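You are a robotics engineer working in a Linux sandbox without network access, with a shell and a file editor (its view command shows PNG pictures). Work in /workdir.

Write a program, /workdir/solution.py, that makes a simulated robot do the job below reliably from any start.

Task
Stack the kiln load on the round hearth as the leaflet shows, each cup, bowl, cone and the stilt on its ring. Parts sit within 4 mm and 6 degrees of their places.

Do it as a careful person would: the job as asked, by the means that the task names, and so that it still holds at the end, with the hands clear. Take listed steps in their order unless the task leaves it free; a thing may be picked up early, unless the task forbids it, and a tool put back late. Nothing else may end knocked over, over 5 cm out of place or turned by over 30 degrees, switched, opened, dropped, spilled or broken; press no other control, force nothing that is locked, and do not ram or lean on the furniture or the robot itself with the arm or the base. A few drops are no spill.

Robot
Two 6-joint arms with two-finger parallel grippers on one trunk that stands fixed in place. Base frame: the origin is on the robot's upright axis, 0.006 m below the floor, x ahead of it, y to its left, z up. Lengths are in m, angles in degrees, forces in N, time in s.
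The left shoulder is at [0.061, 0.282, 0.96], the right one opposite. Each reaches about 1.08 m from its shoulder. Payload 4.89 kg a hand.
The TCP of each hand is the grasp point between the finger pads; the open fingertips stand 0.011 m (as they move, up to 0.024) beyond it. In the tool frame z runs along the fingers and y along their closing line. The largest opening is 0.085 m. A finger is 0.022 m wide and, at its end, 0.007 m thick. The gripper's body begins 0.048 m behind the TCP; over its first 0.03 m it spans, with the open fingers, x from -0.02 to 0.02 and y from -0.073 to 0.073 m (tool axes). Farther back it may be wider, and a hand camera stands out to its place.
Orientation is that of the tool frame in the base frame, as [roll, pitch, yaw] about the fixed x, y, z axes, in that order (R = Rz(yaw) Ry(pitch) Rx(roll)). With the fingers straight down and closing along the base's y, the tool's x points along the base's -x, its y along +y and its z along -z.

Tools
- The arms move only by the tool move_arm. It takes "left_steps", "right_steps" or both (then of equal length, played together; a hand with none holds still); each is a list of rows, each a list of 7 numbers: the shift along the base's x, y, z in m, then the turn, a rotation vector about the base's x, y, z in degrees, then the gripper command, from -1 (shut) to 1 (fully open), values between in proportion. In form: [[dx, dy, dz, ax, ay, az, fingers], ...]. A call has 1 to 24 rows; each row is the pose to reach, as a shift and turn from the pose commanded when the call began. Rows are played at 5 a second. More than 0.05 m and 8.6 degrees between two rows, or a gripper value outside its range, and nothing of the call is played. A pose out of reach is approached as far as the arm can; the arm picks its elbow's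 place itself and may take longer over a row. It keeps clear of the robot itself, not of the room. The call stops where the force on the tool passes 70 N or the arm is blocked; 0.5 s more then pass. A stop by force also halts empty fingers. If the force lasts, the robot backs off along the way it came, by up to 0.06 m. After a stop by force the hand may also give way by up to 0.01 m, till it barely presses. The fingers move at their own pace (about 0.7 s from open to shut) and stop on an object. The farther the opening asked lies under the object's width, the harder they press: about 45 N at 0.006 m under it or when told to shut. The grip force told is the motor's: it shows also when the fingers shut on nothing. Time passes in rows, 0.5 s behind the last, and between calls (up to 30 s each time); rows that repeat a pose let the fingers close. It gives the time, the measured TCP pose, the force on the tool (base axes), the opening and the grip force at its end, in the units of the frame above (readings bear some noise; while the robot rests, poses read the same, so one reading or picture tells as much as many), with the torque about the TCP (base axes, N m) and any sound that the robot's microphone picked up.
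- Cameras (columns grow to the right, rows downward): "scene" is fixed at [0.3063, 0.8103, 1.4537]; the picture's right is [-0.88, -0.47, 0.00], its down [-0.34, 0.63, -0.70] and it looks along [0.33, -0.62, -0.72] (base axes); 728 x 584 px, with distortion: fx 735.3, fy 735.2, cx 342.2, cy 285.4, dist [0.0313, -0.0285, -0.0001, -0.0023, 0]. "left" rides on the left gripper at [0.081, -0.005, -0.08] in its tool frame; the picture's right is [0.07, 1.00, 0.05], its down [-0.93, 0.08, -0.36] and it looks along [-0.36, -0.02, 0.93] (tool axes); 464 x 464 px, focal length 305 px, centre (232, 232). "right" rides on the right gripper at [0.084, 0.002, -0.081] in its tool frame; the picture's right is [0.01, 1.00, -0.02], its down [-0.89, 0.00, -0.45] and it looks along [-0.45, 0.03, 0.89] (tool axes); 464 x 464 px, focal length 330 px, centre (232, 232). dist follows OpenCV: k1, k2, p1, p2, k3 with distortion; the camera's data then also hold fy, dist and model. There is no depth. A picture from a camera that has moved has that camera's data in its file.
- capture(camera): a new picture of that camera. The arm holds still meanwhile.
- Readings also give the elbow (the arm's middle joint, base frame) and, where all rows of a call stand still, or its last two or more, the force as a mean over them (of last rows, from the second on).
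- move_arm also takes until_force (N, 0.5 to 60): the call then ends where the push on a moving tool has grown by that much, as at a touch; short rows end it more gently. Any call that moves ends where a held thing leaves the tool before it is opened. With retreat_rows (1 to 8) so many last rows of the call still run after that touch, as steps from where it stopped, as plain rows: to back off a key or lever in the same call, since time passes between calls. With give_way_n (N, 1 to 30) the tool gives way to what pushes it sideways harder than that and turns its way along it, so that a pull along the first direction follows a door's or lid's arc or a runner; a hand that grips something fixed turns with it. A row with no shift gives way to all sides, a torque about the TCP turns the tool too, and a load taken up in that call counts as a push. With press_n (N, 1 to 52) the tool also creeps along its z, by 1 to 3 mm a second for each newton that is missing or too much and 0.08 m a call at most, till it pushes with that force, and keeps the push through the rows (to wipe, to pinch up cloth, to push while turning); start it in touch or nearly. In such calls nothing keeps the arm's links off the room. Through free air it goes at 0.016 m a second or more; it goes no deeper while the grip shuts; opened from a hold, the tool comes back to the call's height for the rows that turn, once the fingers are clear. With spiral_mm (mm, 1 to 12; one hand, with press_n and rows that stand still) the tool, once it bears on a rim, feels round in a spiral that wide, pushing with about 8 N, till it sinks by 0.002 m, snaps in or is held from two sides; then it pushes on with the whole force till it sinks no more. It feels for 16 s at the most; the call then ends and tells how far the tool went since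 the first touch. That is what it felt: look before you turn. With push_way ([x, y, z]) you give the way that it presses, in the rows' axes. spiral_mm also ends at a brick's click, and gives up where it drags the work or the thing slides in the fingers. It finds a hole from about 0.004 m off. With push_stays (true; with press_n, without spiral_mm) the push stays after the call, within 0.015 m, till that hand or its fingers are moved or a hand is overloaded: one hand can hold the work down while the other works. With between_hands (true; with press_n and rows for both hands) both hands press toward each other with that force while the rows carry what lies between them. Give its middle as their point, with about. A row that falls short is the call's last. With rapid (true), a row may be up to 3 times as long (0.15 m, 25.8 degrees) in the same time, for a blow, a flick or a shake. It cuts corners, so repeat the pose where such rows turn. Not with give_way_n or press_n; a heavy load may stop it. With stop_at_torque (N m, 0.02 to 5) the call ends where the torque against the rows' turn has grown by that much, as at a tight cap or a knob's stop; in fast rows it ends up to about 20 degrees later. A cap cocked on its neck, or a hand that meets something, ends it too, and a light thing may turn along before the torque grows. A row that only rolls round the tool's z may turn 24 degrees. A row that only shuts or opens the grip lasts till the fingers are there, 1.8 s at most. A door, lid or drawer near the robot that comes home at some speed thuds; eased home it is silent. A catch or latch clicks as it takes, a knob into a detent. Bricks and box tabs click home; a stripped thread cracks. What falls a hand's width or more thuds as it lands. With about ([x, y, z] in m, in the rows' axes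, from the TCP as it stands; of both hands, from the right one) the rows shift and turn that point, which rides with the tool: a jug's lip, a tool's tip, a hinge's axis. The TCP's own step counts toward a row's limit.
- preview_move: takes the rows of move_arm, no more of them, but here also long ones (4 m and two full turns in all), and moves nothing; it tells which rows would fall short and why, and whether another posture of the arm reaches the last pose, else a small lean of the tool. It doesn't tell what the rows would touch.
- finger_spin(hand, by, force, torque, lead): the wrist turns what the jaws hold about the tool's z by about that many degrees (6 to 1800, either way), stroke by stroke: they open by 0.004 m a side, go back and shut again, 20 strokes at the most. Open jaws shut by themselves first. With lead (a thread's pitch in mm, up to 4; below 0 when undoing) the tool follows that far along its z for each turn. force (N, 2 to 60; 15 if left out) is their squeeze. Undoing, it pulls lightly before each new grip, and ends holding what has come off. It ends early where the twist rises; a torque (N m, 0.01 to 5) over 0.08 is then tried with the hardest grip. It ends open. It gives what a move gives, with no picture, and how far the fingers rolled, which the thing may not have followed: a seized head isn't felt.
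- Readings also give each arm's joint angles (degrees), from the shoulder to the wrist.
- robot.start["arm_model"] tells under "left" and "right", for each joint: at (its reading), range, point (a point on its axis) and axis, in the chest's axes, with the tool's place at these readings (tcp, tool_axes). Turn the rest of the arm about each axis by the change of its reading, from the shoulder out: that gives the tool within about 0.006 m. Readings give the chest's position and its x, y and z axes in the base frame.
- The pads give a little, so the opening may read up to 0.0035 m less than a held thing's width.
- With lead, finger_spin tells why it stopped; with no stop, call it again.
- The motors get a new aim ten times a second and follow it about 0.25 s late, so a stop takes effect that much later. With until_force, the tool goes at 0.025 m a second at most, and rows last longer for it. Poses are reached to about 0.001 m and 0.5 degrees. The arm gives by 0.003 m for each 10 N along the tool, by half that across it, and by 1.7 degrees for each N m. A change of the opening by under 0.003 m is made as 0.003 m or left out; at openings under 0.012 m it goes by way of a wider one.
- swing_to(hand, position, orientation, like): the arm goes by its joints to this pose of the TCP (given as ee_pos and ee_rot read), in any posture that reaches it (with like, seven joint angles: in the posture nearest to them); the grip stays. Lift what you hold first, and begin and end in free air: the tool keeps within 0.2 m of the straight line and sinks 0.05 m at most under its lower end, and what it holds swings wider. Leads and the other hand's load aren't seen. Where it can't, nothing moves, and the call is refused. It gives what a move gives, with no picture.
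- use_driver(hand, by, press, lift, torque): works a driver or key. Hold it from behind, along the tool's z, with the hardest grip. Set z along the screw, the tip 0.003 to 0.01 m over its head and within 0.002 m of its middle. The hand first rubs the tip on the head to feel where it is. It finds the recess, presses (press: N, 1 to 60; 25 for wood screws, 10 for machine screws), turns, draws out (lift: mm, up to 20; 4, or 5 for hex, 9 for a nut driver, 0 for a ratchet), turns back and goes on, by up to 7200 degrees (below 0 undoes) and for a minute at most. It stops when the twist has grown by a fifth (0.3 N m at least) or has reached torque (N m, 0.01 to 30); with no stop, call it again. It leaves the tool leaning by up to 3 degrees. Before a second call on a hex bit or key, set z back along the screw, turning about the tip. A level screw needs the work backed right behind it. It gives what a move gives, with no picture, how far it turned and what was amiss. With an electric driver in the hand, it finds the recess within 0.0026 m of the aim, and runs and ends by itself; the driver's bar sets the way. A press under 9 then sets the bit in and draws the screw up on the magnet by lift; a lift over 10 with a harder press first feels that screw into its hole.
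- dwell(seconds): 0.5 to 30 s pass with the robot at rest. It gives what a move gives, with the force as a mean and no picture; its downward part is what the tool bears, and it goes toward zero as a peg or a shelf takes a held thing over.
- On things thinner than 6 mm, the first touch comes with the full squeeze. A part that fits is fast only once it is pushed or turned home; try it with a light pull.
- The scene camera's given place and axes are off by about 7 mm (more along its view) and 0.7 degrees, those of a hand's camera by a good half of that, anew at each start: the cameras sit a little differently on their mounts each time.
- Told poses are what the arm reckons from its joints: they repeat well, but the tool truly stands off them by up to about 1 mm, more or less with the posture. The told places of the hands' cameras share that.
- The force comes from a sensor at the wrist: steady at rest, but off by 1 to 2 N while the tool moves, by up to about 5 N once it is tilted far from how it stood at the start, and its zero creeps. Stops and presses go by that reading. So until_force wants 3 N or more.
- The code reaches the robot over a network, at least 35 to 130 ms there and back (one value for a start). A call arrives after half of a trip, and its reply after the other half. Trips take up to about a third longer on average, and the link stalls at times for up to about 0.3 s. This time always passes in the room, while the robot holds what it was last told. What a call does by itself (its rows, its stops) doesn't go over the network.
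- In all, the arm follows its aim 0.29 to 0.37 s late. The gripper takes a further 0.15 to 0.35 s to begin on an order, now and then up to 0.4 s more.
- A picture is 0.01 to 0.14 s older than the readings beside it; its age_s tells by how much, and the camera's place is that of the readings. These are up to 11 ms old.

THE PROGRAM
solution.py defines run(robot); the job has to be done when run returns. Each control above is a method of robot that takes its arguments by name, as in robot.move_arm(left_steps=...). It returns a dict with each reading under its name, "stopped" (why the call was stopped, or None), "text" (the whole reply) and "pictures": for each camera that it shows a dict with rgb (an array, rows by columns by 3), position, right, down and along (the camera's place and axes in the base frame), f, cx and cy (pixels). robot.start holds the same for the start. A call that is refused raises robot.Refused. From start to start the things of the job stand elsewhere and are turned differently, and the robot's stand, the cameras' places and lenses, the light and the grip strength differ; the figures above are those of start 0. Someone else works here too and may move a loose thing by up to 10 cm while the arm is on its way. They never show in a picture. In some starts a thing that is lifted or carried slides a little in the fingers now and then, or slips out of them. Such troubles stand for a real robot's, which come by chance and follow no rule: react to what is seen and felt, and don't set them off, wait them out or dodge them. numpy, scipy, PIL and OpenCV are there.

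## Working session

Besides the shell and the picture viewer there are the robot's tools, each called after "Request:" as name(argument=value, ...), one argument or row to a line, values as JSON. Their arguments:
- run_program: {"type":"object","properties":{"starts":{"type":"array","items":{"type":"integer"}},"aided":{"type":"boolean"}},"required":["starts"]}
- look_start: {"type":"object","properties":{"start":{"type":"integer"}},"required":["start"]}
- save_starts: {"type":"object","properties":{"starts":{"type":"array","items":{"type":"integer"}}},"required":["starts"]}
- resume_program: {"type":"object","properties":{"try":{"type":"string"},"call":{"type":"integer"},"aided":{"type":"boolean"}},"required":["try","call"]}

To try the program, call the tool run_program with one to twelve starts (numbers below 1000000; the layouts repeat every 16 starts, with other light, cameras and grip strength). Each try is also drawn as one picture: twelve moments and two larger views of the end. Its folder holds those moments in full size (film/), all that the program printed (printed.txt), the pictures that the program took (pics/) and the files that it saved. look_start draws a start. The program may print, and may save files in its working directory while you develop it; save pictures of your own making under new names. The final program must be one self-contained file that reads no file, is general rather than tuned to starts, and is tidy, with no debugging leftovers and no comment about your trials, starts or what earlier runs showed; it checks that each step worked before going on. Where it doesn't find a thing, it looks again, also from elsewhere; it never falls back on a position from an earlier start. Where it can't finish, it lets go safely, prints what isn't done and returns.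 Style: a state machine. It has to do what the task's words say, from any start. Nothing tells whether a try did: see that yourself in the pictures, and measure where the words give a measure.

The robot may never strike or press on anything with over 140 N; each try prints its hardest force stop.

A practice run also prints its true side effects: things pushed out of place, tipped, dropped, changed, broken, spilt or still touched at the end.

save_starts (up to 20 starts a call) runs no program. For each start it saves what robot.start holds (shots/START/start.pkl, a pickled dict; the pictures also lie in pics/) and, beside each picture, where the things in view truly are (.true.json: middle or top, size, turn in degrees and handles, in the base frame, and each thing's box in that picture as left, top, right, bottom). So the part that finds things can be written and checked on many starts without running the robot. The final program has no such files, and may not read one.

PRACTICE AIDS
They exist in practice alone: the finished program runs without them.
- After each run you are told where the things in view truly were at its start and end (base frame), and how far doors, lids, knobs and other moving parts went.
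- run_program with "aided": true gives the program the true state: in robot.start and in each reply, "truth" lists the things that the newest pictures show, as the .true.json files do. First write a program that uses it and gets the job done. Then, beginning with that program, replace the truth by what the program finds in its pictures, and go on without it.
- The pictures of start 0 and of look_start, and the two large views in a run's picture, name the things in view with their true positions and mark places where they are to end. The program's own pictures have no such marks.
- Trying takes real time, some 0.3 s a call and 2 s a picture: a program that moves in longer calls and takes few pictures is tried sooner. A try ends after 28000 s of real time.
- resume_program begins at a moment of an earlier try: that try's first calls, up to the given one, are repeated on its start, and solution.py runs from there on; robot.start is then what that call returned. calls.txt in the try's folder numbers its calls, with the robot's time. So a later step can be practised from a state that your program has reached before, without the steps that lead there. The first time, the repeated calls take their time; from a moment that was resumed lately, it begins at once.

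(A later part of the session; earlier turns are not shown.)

View /workdir/dev/m0.png

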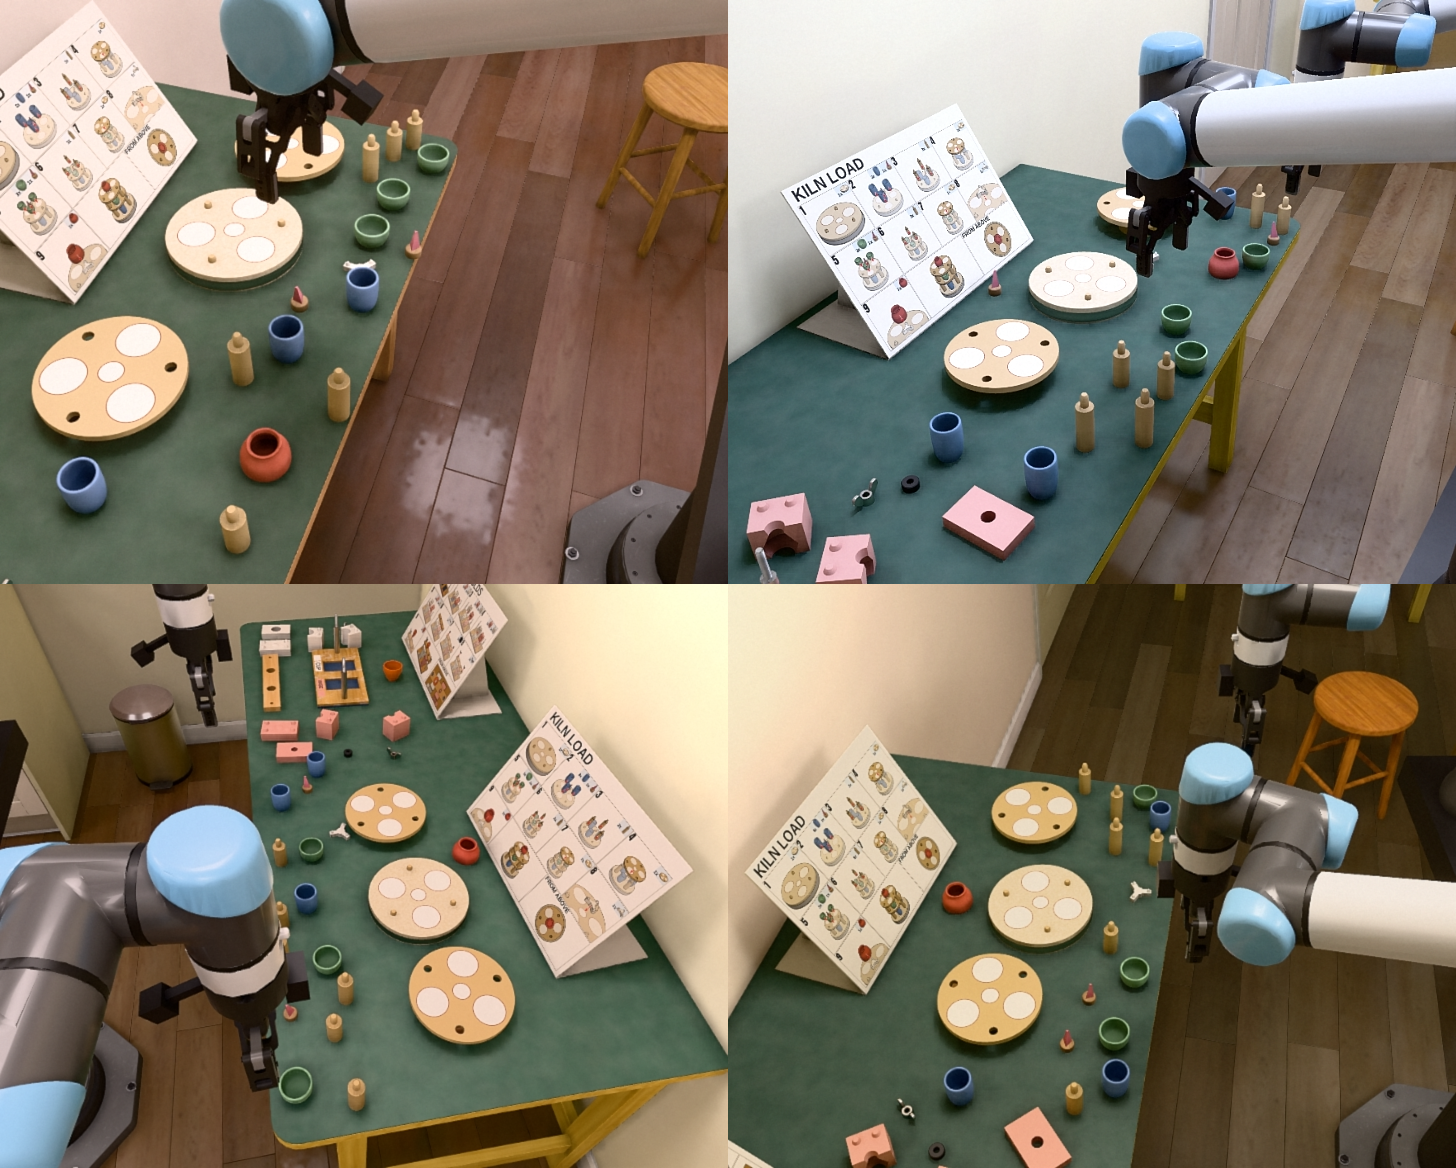

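View /workdir/dev/m1.png

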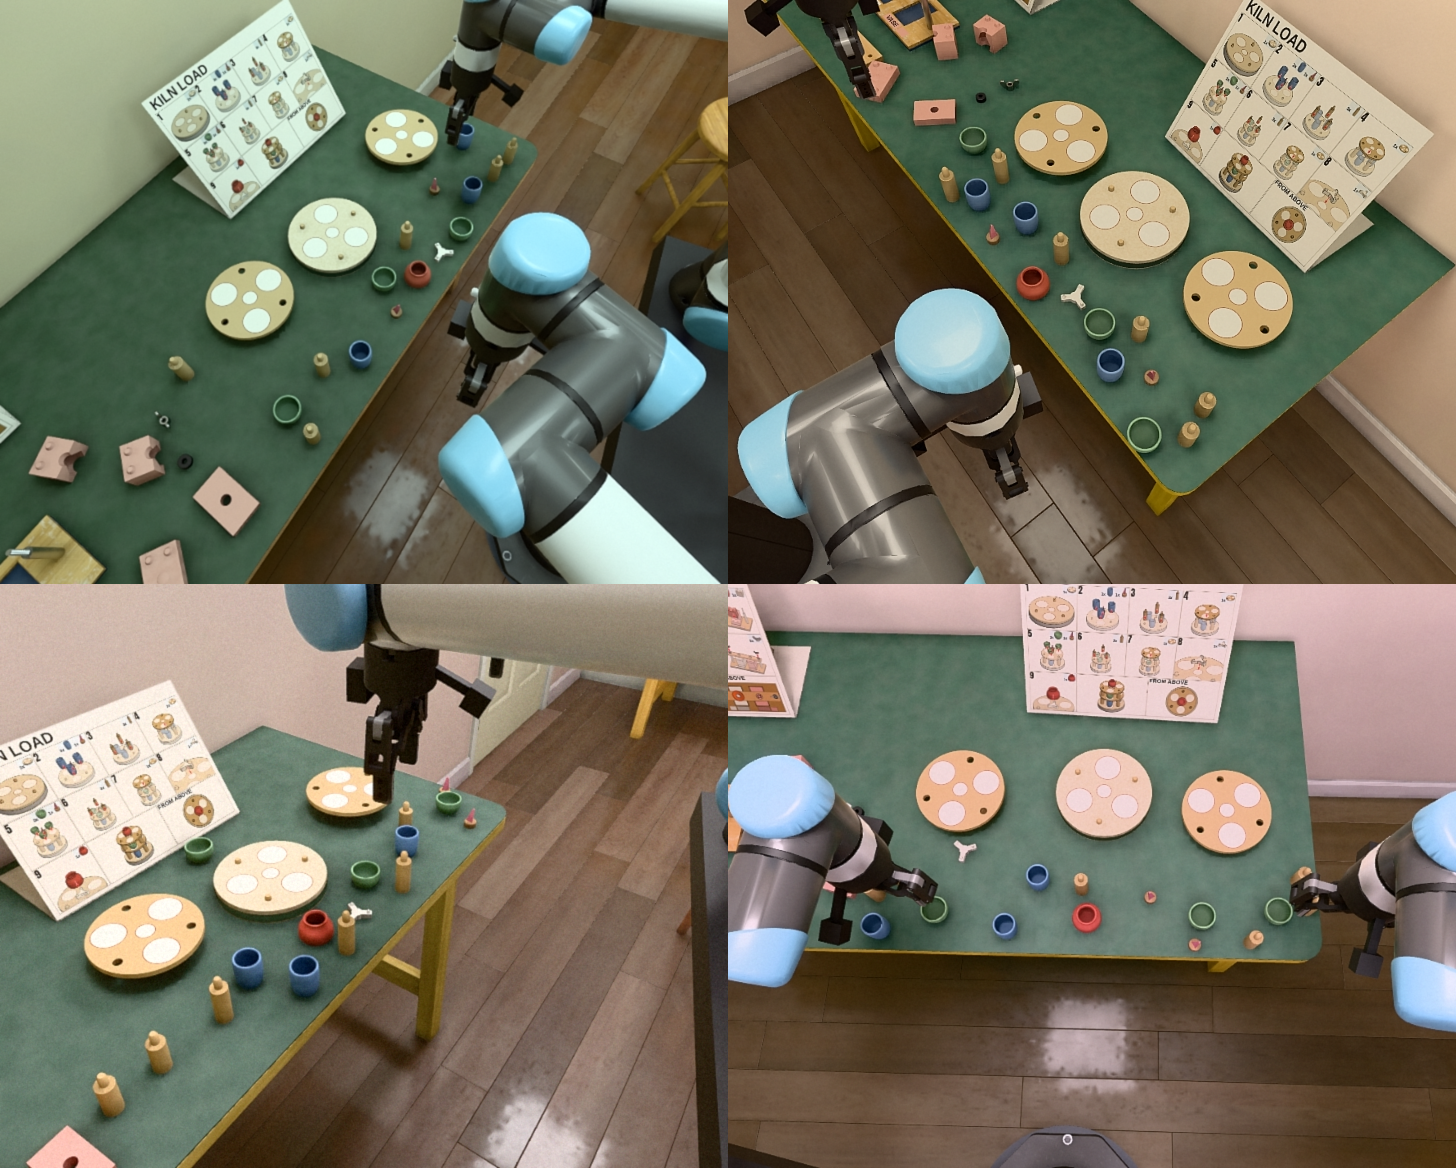

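View /workdir/dev/m2.png

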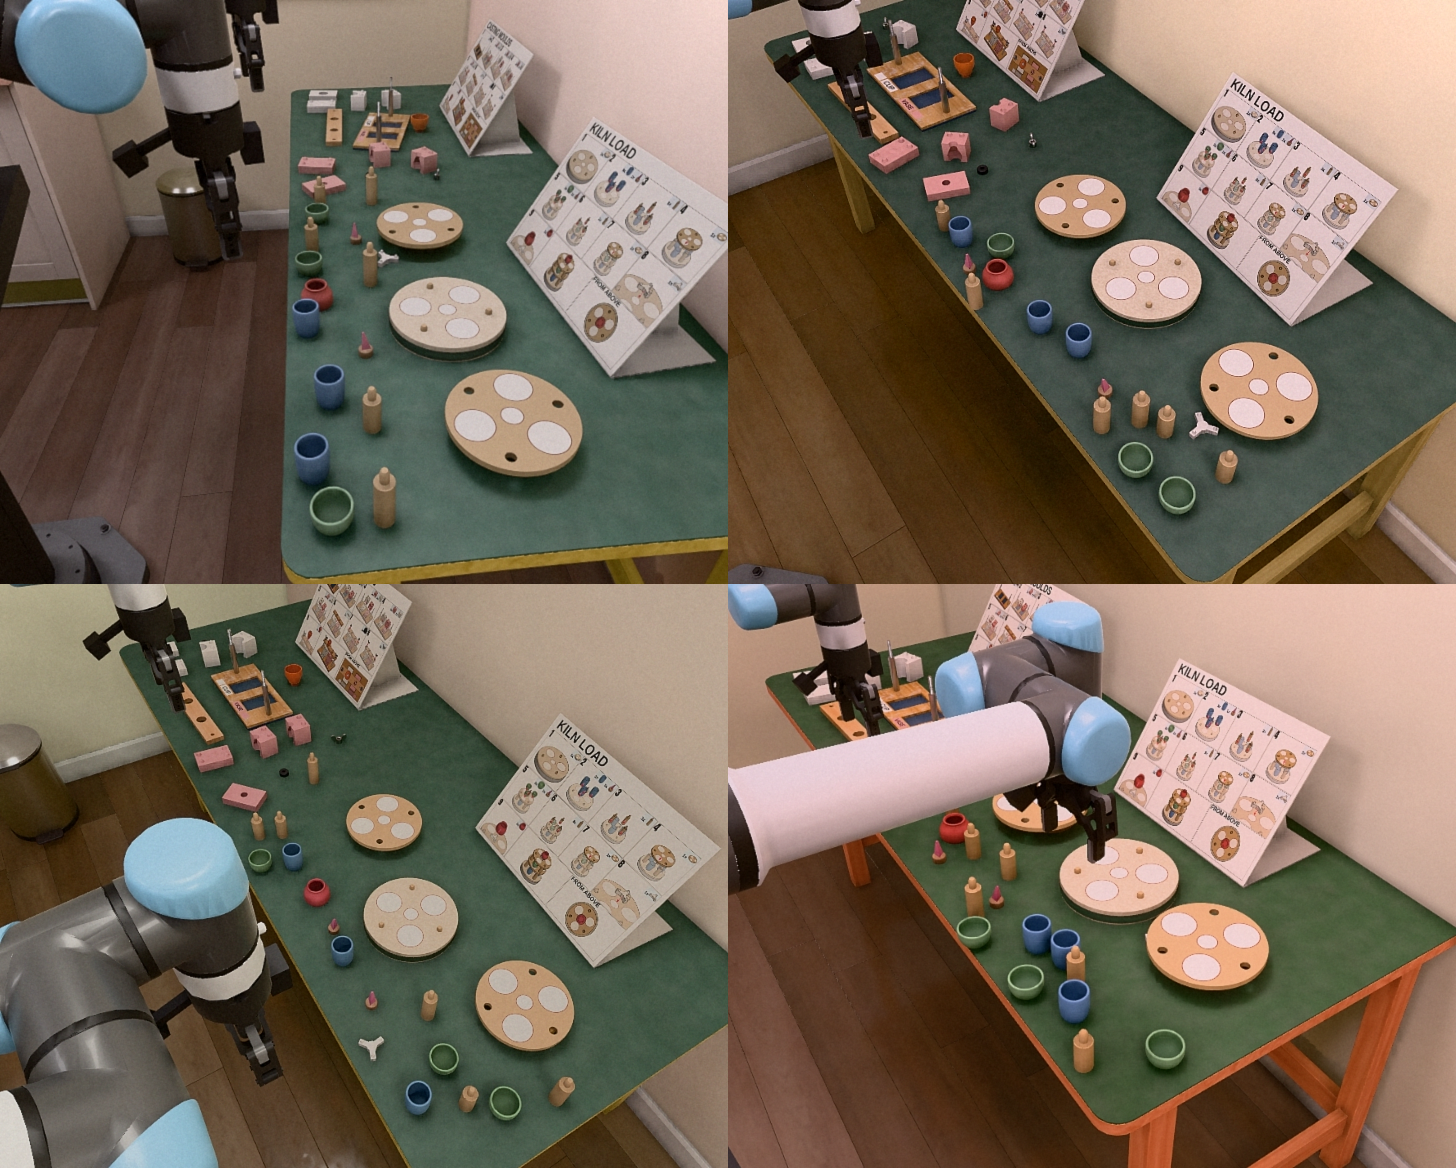

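View /workdir/dev/m3.png

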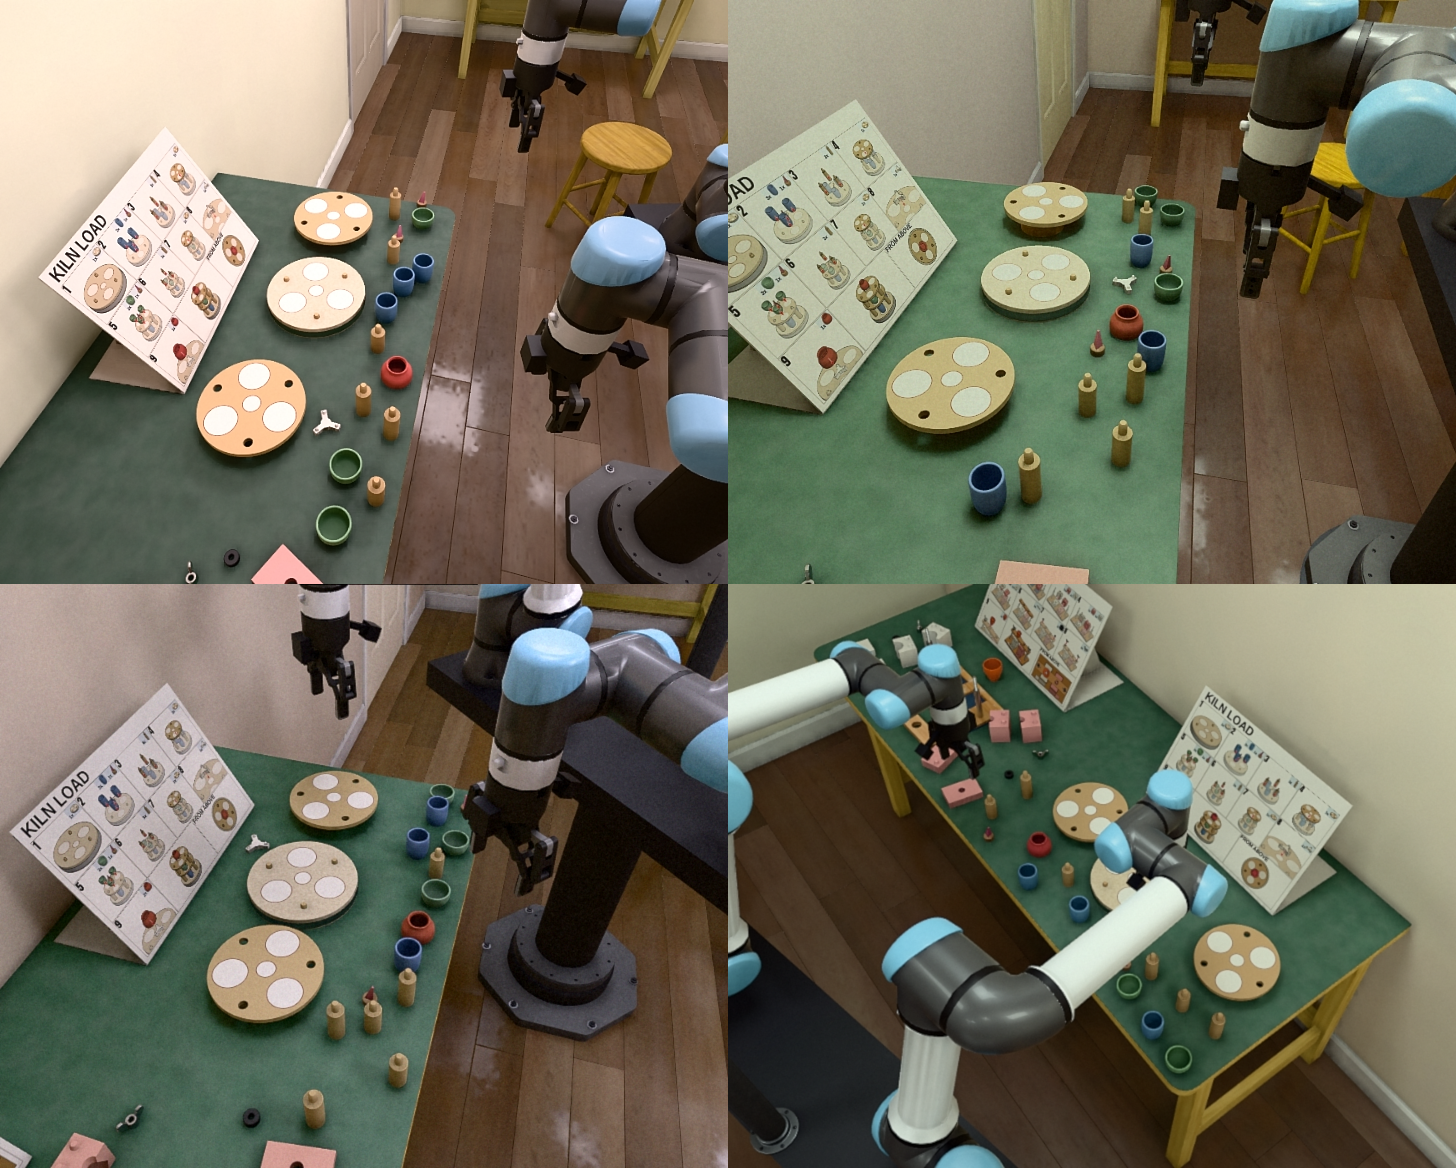

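```bash
cd /workdir; cat > dev/lib0.py <<'E'
import numpy as np, cv2, json, pickle
from scipy.spatial.transform import Rotation as Rot
def rpy(R): return Rot.from_matrix(R).as_euler('xyz',degrees=True)
def mat(e): return Rot.from_euler('xyz',e,degrees=True).as_matrix()
def Rz(a): return Rot.from_euler('z',a,degrees=True).as_matrix()
def Ry(a): return Rot.from_euler('y',a,degrees=True).as_matrix()
DOWN=np.diag([-1.,1,-1])
class Arm:
    def __init__(s,robot,h):
        s.r=robot;s.h=h;st=robot.start
        s.p=np.array(st[h+'_ee_pos']);s.R=mat(st[h+'_ee_rot']);s.g=1.0
        c=st['pictures'][h]
        s.cp=s.R.T@(np.array(c['position'])-s.p)
        s.cR=s.R.T@np.array([c['right'],c['down'],c['along']]).T
    def go(s,p,R=None,g=None,step=0.045,**kw):
        p=np.array(p,float); R=s.R if R is None else R
        if g is not None: s.g=g
        while True:
            d=p-s.p; w=Rot.from_matrix(R@s.R.T).as_rotvec(degrees=True)
            n=max(1,int(np.ceil(max(np.linalg.norm(d)/step,np.linalg.norm(w)/8))))
            m=min(n,24)
            rows=[[*(d*k/n),*(w*k/n),s.g] for k in range(1,m+1)]
            o=s.r.move_arm(**{s.h+'_steps':[[float(x) for x in r] for r in rows]},**kw)
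            s.p=s.p+d*m/n; s.R=Rot.from_rotvec(w*m/n,degrees=True).as_matrix()@s.R
            e=np.array(o[s.h+'_ee_pos'])-s.p
            print('go',s.h,np.round(s.p,4),'err',np.round(e,4),o['stopped'],o[s.h+'_joint angles'],o[s.h+'_force'],o[s.h+'_width'],'t',o['t'],list(o['pictures']))
            if o['stopped'] or np.linalg.norm(e)>0.004:
                print(o['text'])
                s.p=np.array(o[s.h+'_ee_pos']);s.R=mat(o[s.h+'_ee_rot']); return o
            if m==n: return o
    def look(s,target,dist,yaw,pitch):
        R=Rz(yaw)@Ry(-pitch)@DOWN
        c=np.array(target)-dist*(R@s.cR[:,2])
        s.go(c-R@s.cp,R)
        return s.r.capture(camera=s.h)
E
python3 - <<'E'
import json,numpy as np
c=json.load(open('/workdir/shots/0/pics/000_scene.json'))
def ray(u,v): return np.array(c['along'])+np.array(c['right'])*(u-c['cx'])/c['f']+np.array(c['down'])*(v-c['cy'])/c['f']
for u,v,z in [(75,303,.677),(197,140,.677),(234,229,.71),(95,2,.677+.26)]:
    r=ray(u,v); print(np.array(c['position'])+r*(z-c['position'][2])/r[2])
E
cat dev/lib0.py > solution.py; cat >> solution.py <<'E'
def run(robot):
    L=Arm(robot,'left'); Rr=Arm(robot,'right')
    print(robot.start.get('truth'))
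    o=L.look([1.13,0.21,0.80],0.36,5,25); print(o['text']); print(o.keys())
    for y in (0.33,0.21,0.09):
        L.look([1.16,y,0.84],0.2,5,25)
    for y in (0.09,0.21,0.33):
        o=L.look([1.09,y,0.73],0.2,5,15)
    print(o.get('truth'))
    L.go([0.65,0.3,1.0],DOWN)
    o=L.look([0.838,0.443,0.70],0.36,0,45)
    L.go([0.65,0.3,1.0],DOWN)
    o=L.look([0.87,0.17,0.70],0.24,0,0)
    print(o.get('truth'))
    o=L.look([0.67,0.10,0.68],0.22,0,0)
    print(o.get('truth'))
    o=L.look([0.63,0.43,0.68],0.24,0,0)
    print(o.get('truth'))
E
```

```text
[0.9850045  0.35218633 0.677     ]
[ 1.06962232 -0.0635677   0.677     ]
[0.84838967 0.13992432 0.71      ]
[ 1.17776905 -0.00393057  0.937     ]
```

Request:
run_program(
  starts=[0],
  aided=true,
)

```text
start 0: the program ran to its end; ended at 24 s after 24 calls; force stops 0; side effects: none; picture: runs/002_start0/film.png
truly, at the start (base frame, m): witness cone middle [0.607, 0.021, 0.699], turned -88.0 degrees; raw-glazed cup middle [0.677, 0.284, 0.705], turned -39.0 degrees; tall kiln prop middle [0.708, 0.347, 0.721], turned 93.0 degrees; raw-glazed cup middle [0.767, 0.576, 0.705], turned -150.0 degrees; tall kiln prop middle [0.753, -0.122, 0.721], turned 23.0 degrees; raw-glazed cup middle [0.63, 0.153, 0.705], turned 153.0 degrees; tall kiln prop middle [0.569, 0.337, 0.721], turned 168.0 degrees; kiln shelf middle [0.838, 0.443, 0.717], turned -116.0 degrees; witness cone middle [0.707, 0.2, 0.699], turned 83.0 degrees; raw-glazed bowl middle [0.678, 0.024, 0.694], turned -73.0 degrees; short kiln prop middle [0.588, 0.54, 0.715], turned -66.0 degrees; raw-glazed bowl middle [0.688, -0.076, 0.694], turned 39.0 degrees; short kiln prop middle [0.744, -0.197, 0.715], turned 119.0 degrees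; raw-glazed bowl middle [0.67, -0.2, 0.694], turned -136.0 degrees; short kiln prop middle [0.727, -0.246, 0.715], turned -155.0 degrees; kiln shelf middle [0.896, -0.092, 0.717], turned -64.0 degrees
truly, at the end (base frame, m): witness cone middle [0.607, 0.021, 0.699], turned -88.0 degrees; raw-glazed cup middle [0.677, 0.284, 0.705], turned -39.0 degrees; tall kiln prop middle [0.708, 0.347, 0.721], turned 93.0 degrees; raw-glazed cup middle [0.767, 0.576, 0.705], turned -150.0 degrees; tall kiln prop middle [0.753, -0.122, 0.721], turned 23.0 degrees; tall kiln prop middle [0.569, 0.337, 0.721], turned 168.0 degrees; kiln shelf middle [0.838, 0.443, 0.717], turned -116.0 degrees; raw-glazed bowl middle [0.678, 0.024, 0.694], turned -73.0 degrees; short kiln prop middle [0.588, 0.54, 0.715], turned -66.0 degrees; raw-glazed bowl middle [0.688, -0.076, 0.694], turned 39.0 degrees; short kiln prop middle [0.744, -0.197, 0.715], turned 119.0 degrees; raw-glazed bowl middle [0.67, -0.2, 0.694], turned -136.0 degrees; short kiln prop middle [0.727, -0.246, 0.715], turned -155.0 degrees; kiln shelf middle [0.896, -0.092, 0.717], turned -64.0 degrees; kiln stilt middle [0.658, 0.101, 0.685], turned 34.0 degrees; raw-glazed pot middle [0.614, 0.44, 0.699], turned -91.0 degrees
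12, 0.721]}]
go left [0.6234 0.4408 0.8241] err [0.0004 0.0002 0.0004] None [-15.8, 24.3, 0.0, 111.5, 135.8, 90.0, -16.1] [0.3, 0.5, -0.2] 0.0852 t 23.8 []
[{'name': 'witness cone', 'centre': [0.607, 0.021, 0.699], 'size': [0.025, 0.025, 0.044], 'yaw': -88.0, 'tilt': 0, 'foot_top_z': [0.677, 0.721]}, {'name': 'raw-glazed cup', 'centre': [0.677, 0.284, 0.705], 'size': [0.045, 0.043, 0.055], 'yaw': -39.0, 'tilt': 0, 'foot_top_z': [0.677, 0.733]}, {'name': 'tall kiln prop', 'centre': [0.708, 0.347, 0.721], 'size': [0.027, 0.027, 0.088], 'yaw': 93.0, 'tilt': 0, 'foot_top_z': [0.677, 0.765]}, {'name': 'raw-glazed cup', 'centre': [0.767, 0.576, 0.705], 'size': [0.045, 0.043, 0.055], 'yaw': -150.0, 'tilt': 0, 'foot_top_z': [0.677, 0.733]}, {'name': 'tall kiln prop', 'centre': [0.753, -0.122, 0.721], 'size': [0.027, 0.027, 0.088], 'yaw': 23.0, 'tilt': 0, 'foot_top_z': [0.677, 0.765]}, {'name': 'raw-glazed cup', 'centre': [0.63, 0.153, 0.705], 'size': [0.045, 0.043, 0.055], 'yaw': 153.0, 'tilt': 0, 'foot_top_z': [0.677, 0.733]}, {'name': 'tall kiln prop', 'centre': [0.569, 0.337, 0.721], 'size': [0.027, 0.027, 0.088], 'yaw': 168.0, 'tilt': 0, 'foot_top_z': [0.677, 0.765]}, {'name': 'kiln shelf', 'centre': [0.838, 0.443, 0.717], 'size': [0.188, 0.191, 0.01], 'yaw': -116.0, 'tilt': 0, 'foot_top_z': [0.712, 0.721]}, {'name': 'witness cone', 'centre': [0.707, 0.2, 0.699], 'size': [0.025, 0.025, 0.044], 'yaw': 83.0, 'tilt': 0, 'foot_top_z': [0.677, 0.721]}, {'name': 'raw-glazed bowl', 'centre': [0.678, 0.024, 0.694], 'size': [0.055, 0.052, 0.034], 'yaw': -73.0, 'tilt': 0, 'foot_top_z': [0.677, 0.711]}, {'name': 'short kiln prop', 'centre': [0.588, 0.54, 0.715], 'size': [0.027, 0.027, 0.074], 'yaw': -66.0, 'tilt': 0, 'foot_top_z': [0.677, 0.752]}, {'name': 'raw-glazed bowl', 'centre':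 [0.688, -0.076, 0.694], 'size': [0.055, 0.052, 0.034], 'yaw': 39.0, 'tilt': 0, 'foot_top_z': [0.677, 0.711]}, {'name': 'short kiln prop', 'centre': [0.744, -0.197, 0.715], 'size': [0.027, 0.027, 0.074], 'yaw': 119.0, 'tilt': 0, 'foot_top_z': [0.677, 0.752]}, {'name': 'raw-glazed bowl', 'centre': [0.67, -0.2, 0.694], 'size': [0.055, 0.052, 0.034], 'yaw': -136.0, 'tilt': 0, 'foot_top_z': [0.677, 0.711]}, {'name': 'short kiln prop', 'centre': [0.727, -0.246, 0.715], 'size': [0.027, 0.027, 0.074], 'yaw': -155.0, 'tilt': 0, 'foot_top_z': [0.677, 0.752]}, {'name': 'kiln shelf', 'centre': [0.896, -0.092, 0.717], 'size': [0.188, 0.191, 0.01], 'yaw': -64.0, 'tilt': 0, 'foot_top_z': [0.712, 0.721]}]
```

```bash
cd /workdir; ls runs/002_start0 runs/002_start0/pics; cut -c1-260 runs/002_start0/printed.txt; grep -o "{'name': '\(kiln stilt\|raw-glazed pot\|[^']*hearth[^']*\)[^}]*}" runs/002_start0/printed.txt | sort -u; python3 - <<'E'
import cv2,glob,numpy as np
f=sorted(glob.glob('/workdir/runs/002_start0/pics/*left.png'))[1:]
print(f)
I=[cv2.rotate(cv2.imread(x),cv2.ROTATE_180) for x in f]
cv2.imwrite('/workdir/dev/a.png',cv2.resize(np.vstack([np.hstack(I[1:4]),np.hstack(I[6:3:-1])]),None,fx=1.3,fy=1.3,interpolation=cv2.INTER_CUBIC))
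cv2.imwrite('/workdir/dev/b.png',cv2.resize(np.vstack([np.hstack(I[7:9]),np.hstack(I[9:11])]),None,fx=1.5,fy=1.5,interpolation=cv2.INTER_CUBIC))
E
```

```text
runs/002_start0:
calls.txt
film
film.png
pics
printed.txt
solution.py

runs/002_start0/pics:
000_left.json
000_left.png
000_right.json
000_right.png
000_scene.json
000_scene.png
002_left.json
002_left.png
004_left.json
004_left.png
007_left.json
007_left.png
009_left.json
009_left.png
011_left.json
011_left.png
013_left.json
013_left.png
015_left.json
015_left.png
019_left.json
019_left.png
023_left.json
023_left.png
025_left.json
025_left.png
027_left.json
027_left.png
[{'name': 'witness cone', 'centre': [0.607, 0.021, 0.699], 'size': [0.025, 0.025, 0.044], 'yaw': -88.0, 'tilt': 0, 'foot_top_z': [0.677, 0.721]}, {'name': 'raw-glazed cup', 'centre': [0.677, 0.284, 0.705], 'size': [0.045, 0.043, 0.055], 'yaw': -39.0, 'tilt': 0
go left [0.9761 0.2101 1.011 ] err [-0.0007 -0.0008 -0.0004] None [5.9, 55.5, 0.0, 36.1, 115.8, 94.6, 10.0] [0.6, -0.7, -1.1] 0.0852 t 2.4 []
taken
dict_keys(['stopped', 'text', 'taken', 'truth', 'pictures'])
go left [1.1212 0.3365 0.9401] err [-0.0792 -0.0674  0.0374] None [1.7, 75.7, 0.0, 1.1, 101.8, 92.9, 6.1] [0.6, -0.9, -1.3] 0.0852 t 4.0 []
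t: 4.0
left_ee_pos: [1.042, 0.2691, 0.9775]
left_ee_rot: [179.9, 25.1, -175.0]
left_force: [0.6, -0.9, -1.3]
left_ft_torque: [0.13, 0.02, 0.06]
left_width: 0.0852
left_grasp_force: 0.2
left_joint angles: [1.7, 75.7, 0.0, 1.1, 101.8, 92.9, 6.1]
left_elbow: [0.4712, 0.4013, 1.065]
left hand out of reach, approached as far as the arm can: row 3 (row 3: joint 3 at its end (1 is at the shoulder); short by 0.029 m and 0.0 degrees)
right_ee_pos: [0.5913, -0.1884, 1.0192]
right_ee_rot: [180.0, 0.0, -180.0]
right_force: [-0.2, 0.4, 0.8]
right_ft_torque: [-0.05, -0.01, 0.0]
right_width: 0.0852
right_grasp_force: 0.0
right_joint angles: [10.2, 12.1, 0.0, 94.9, 107.0, 90.0, 10.2]
right_elbow: [0.146, -0.3968, 1.3759]
left joints allow a turn about the tool's z of: [180.0, -170.0]
chest position: [-0.0003, 0.0, 0.96]
chest axes: [[1.0, 0.0001, 0.0001], [-0.0001, 1.0, 0.0], [-0.0001, 0.0, 1.0]]
go left [1.1212 0.2165 0.9401] err [-0.0789  0.0511  0.036 ] None [1.8, 75.8, 0.0, 1.2, 102.0, 93.0, 6.1] [0.7, -0.9, -1.5] 0.0852 t 5.2 []
t: 5.2
left_ee_pos: [1.0423, 0.2676, 0.9761]
left_ee_rot: [179.9, 25.2, -175.0]
left_force: [0.7, -0.9, -1.5]
left_ft_torque: [0.13, 0.04, 0.03]
left_width: 0.0852
left_grasp_force: 0.0
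left_joint angles: [1.8, 75.8, 0.0, 1.2, 102.0, 93.0, 6.1]
left_elbow: [0.4719, 0.3998, 1.0641]
left hand out of reach, approached as far as the arm can: row 1 (row 1: joint 3 at its end (1 is at the shoulder); short by 0.032 m and 0.0 degrees)
right_ee_pos: [0.5913, -0.1886, 1.0193]
right_ee_rot: [180.0, 0.0, -180.0]
right_force: [-0.1, 0.4, 0.6]
right_ft_torque: [-0.05, -0.02, 0.0]
right_width: 0.0852
right_grasp_force: 0.0
right_joint angles: [10.2, 12.1, 0.0, 94.9, 107.0, 90.0, 10.2]
right_elbow: [0.146, -0.3968, 1.3759]
left joints allow a turn about the tool's z of: [180.0, -170.0]
chest position: [-0.0002, 0.0, 0.96]
chest axes: [[1.0, 0.0, 0.0], [0.0, 1.0, 0.0], [0.0, 0.0, 1.0]]
go left [1.1212 0.0965 0.9401] err [-0.0783  0.168   0.035 ] None [1.9, 75.7, 0.0, 1.6, 102.5, 92.6, 6.4] [0.3, -0.8, -1.5] 0.0852 t 6.3 []
t: 6.3
left_ee_pos: [1.0429, 0.2645, 0.9751]
left_ee_rot: [-179.6, 25.3, -174.8]
left_force: [0.3, -0.8, -1.5]
left_ft_torque: [0.11, -0.03, 0.03]
left_width: 0.0852
left_grasp_force: 0.0
left_joint angles: [1.9, 75.7, 0.0, 1.6, 102.5, 92.6, 6.4]
left_elbow: [0.4712, 0.399, 1.065]
left hand out of reach, approached as far as the arm can: row 1 (row 1: joint 3 at its end (1 is at the shoulder); short by 0.035 m and 0.0 degrees)
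right_ee_pos: [0.5913, -0.1886, 1.0192]
right_ee_rot: [180.0, 0.0, -180.0]
right_force: [0.1, 0.4, 0.7]
right_ft_torque: [-0.04, 0.02, 0.01]
right_width: 0.0852
right_grasp_force: 0.0
right_joint angles: [10.2, 12.1, 0.0, 94.9, 107.0, 90.0, 10.2]
right_elbow: [0.146, -0.3968, 1.3759]
left joints allow a turn about the tool's z of: [180.0, -160.0]
chest position: [-0.0002, 0.0, 0.96]
chest axes: [[1.0, 0.0, 0.0], [0.0, 1.0, 0.0], [0.0, 0.0, 1.0]]
go left [1.0691 0.0981 0.8352] err [-0.0264  0.1585  0.1328] None [2.4, 74.7, 0.0, 4.8, 104.7, 92.8, 6.9] [0.6, -0.7, -1.2] 0.0852 t 7.6 []
t: 7.6
left_ee_pos: [1.0427, 0.2566, 0.968]
left_ee_rot: [-179.6, 25.4, -174.8]
left_force: [0.6, -0.7, -1.2]
left_ft_torque: [0.11, 0.02, 0.02]
left_width: 0.0852
left_grasp_force: 0.1
left_joint angles: [2.4, 74.7, 0.0, 4.8, 104.7, 92.8, 6.9]
left_elbow: [0.4692, 0.396, 1.072]
left hand out of reach, approached as far as the arm can: row 1 (row 1: joint 3 at its end (1 is at the shoulder); short by 0.033 m and 2.0 degrees)
right_ee_pos: [0.5913, -0.1886, 1.0192]
right_ee_rot: [180.0, 0.0, -180.0]
right_force: [-0.3, 0.4, 0.9]
right_ft_torque: [-0.06, -0.03, 0.0]
right_width: 0.0852
right_grasp_force: 0.0
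right_joint angles: [10.2, 12.1, 0.0, 94.9, 107.0, 90.0, 10.2]
right_elbow: [0.146, -0.3968, 1.3759]
left joints allow a turn about the tool's z of: [180.0, -160.0]
chest position: [-0.0002, 0.0, 0.96]
chest axes: [[1.0, 0.0, -0.0001], [0.0, 1.0, 0.0], [0.0001, 0.0, 1.0]]
go left [1.0691 0.2181 0.8352] err [-0.0264  0.0357  0.121 ] None [2.6, 76.7, 0.0, 1.9, 103.1, 93.1, 7.0] [0.6, -0.6, -1.4] 0.0852 t 8.8 []
t: 8.8
left_ee_pos: [1.0427, 0.2538, 0.9562]
left_ee_rot: [-179.9, 24.7, -174.9]
left_force: [0.6, -0.6, -1.4]
left_ft_torque: [0.09, 0.01, 0.03]
left_width: 0.0852
left_grasp_force: 0.0
left_joint angles: [2.6, 76.7, 0.0, 1.9, 103.1, 93.1, 7.0]
left_elbow: [0.4732, 0.394, 1.0579]
left hand out of reach, approached as far as the arm can: row 1 (row 1: joint 3 at its end (1 is at the shoulder); short by 0.024 m and 2.0 degrees)
right_ee_pos: [0.5913, -0.1885, 1.0193]
right_ee_rot: [180.0, 0.0, -180.0]
right_force: [-0.2, 0.6, 0.0]
right_ft_torque: [-0.1, -0.03, 0.01]
right_width: 0.0852
right_grasp_force: 0.0
right_joint angles: [10.2, 12.1, 0.0, 94.9, 107.0, 90.0, 10.2]
right_elbow: [0.146, -0.3968, 1.3759]
left joints allow a turn about the tool's z of: [180.0, -160.0]
chest position: [-0.0002, 0.0001, 0.96]
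chest axes: [[1.0, 0.0, 0.0], [0.0, 1.0, -0.0001], [0.0, 0.0001, 1.0]]
go left [1.0691 0.3381 0.8352] err [-0.0252 -0.0733  0.1059] None [1.8, 75.9, 0.0, 5.5, 105.0, 92.3, 6.5] [0.5, -0.5, -1.6] 0.0852 t 10.0 []
t: 10.0
left_ee_pos: [1.0439, 0.2648, 0.9411]
left_ee_rot: [-179.5, 23.7, -174.8]
left_force: [0.5, -0.5, -1.6]
left_ft_torque: [0.09, -0.01, 0.0]
left_width: 0.0852
left_grasp_force: 0.1
left_joint angles: [1.8, 75.9, 0.0, 5.5, 105.0, 92.3, 6.5]
left_elbow: [0.4721, 0.4, 1.064]
left hand out of reach, approached as far as the arm can: row 1 (row 1: joint 3 at its end (1 is at the shoulder); short by 0.019 m and 1.0 degrees)
right_ee_pos: [0.5914, -0.1885, 1.0192]
right_ee_rot: [180.0, 0.0, -180.0]
right_force: [-0.3, 0.2, 1.0]
right_ft_torque: [-0.05, -0.03, 0.0]
right_width: 0.0852
right_grasp_force: 0.1
right_joint angles: [10.2, 12.1, 0.0, 94.9, 107.0, 90.0, 10.2]
right_elbow: [0.146, -0.3968, 1.3759]
left joints allow a turn about the tool's z of: [180.0, -160.0]
chest position: [-0.0001, 0.0001, 0.96]
chest axes: [[1.0, 0.0, -0.0001], [0.0, 1.0, -0.0001], [0.0001, 0.0001, 1.0]]
[{'name': 'witness cone', 'centre': [0.607, 0.021, 0.699], 'size': [0.025, 0.025, 0.044], 'yaw': -88.0, 'tilt': 0, 'foot_top_z': [0.677, 0.721]}, {'name': 'raw-glazed cup', 'centre': [0.677, 0.284, 0.705], 'size': [0.045, 0.043, 0.055], 'yaw': -39.0, 'tilt': 0
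go left [0.65 0.3  1.  ] err [-0.0003 -0.0001  0.0003] None [-1.3, 15.7, 0.0, 93.3, 109.3, 90.0, -1.8] [0.4, 0.4, -0.1] 0.0852 t 12.9 []
go left [0.6217 0.4565 0.8458] err [ 0.0001 -0.0003  0.0001] None [-25.2, 28.7, 0.0, 137.9, 208.3, 72.5, -18.9] [1.3, -0.8, -2.8] 0.0852 t 14.9 []
go left [0.65 0.3  1.  ] err [ 0.     -0.0001  0.0006] None [-1.2, 15.8, 0.0, 93.0, 108.8, 90.3, -1.5] [0.1, 0.2, -0.2] 0.0852 t 17.1 []
go left [0.8634 0.1808 0.8441] err [-0.0001  0.     -0.0007] None [7.4, 56.1, 0.0, 50.4, 106.2, 90.2, 7.2] [0.2, 0.1, -0.3] 0.0852 t 19.3 []
[{'name': 'witness cone', 'centre': [0.607, 0.021, 0.699], 'size': [0.025, 0.025, 0.044], 'yaw': -88.0, 'tilt': 0, 'foot_top_z': [0.677, 0.721]}, {'name': 'raw-glazed cup', 'centre': [0.677, 0.284, 0.705], 'size': [0.045, 0.043, 0.055], 'yaw': -39.0, 'tilt': 0
go left [0.6706 0.1103 0.8055] err [ 0.0004 -0.0001 -0.0002] None [15.7, 38.7, 0.0, 89.9, 128.7, 90.2, 15.5] [0.0, 0.6, -0.2] 0.0852 t 21.3 []
[{'name': 'witness cone', 'centre': [0.607, 0.021, 0.699], 'size': [0.025, 0.025, 0.044], 'yaw': -88.0, 'tilt': 0, 'foot_top_z': [0.677, 0.721]}, {'name': 'raw-glazed cup', 'centre': [0.677, 0.284, 0.705], 'size': [0.045, 0.043, 0.055], 'yaw': -39.0, 'tilt': 0
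go left [0.6234 0.4408 0.8241] err [0.0004 0.0002 0.0004] None [-15.8, 24.3, 0.0, 111.5, 135.8, 90.0, -16.1] [0.3, 0.5, -0.2] 0.0852 t 23.8 []
[{'name': 'witness cone', 'centre': [0.607, 0.021, 0.699], 'size': [0.025, 0.025, 0.044], 'yaw': -88.0, 'tilt': 0, 'foot_top_z': [0.677, 0.721]}, {'name': 'raw-glazed cup', 'centre': [0.677, 0.284, 0.705], 'size': [0.045, 0.043, 0.055], 'yaw': -39.0, 'tilt': 0
['/workdir/runs/002_start0/pics/002_left.png', '/workdir/runs/002_start0/pics/004_left.png', '/workdir/runs/002_start0/pics/007_left.png', '/workdir/runs/002_start0/pics/009_left.png', '/workdir/runs/002_start0/pics/011_left.png', '/workdir/runs/002_start0/pics/013_left.png', '/workdir/runs/002_start0/pics/015_left.png', '/workdir/runs/002_start0/pics/019_left.png', '/workdir/runs/002_start0/pics/023_left.png', '/workdir/runs/002_start0/pics/025_left.png', '/workdir/runs/002_start0/pics/027_left.png']
```

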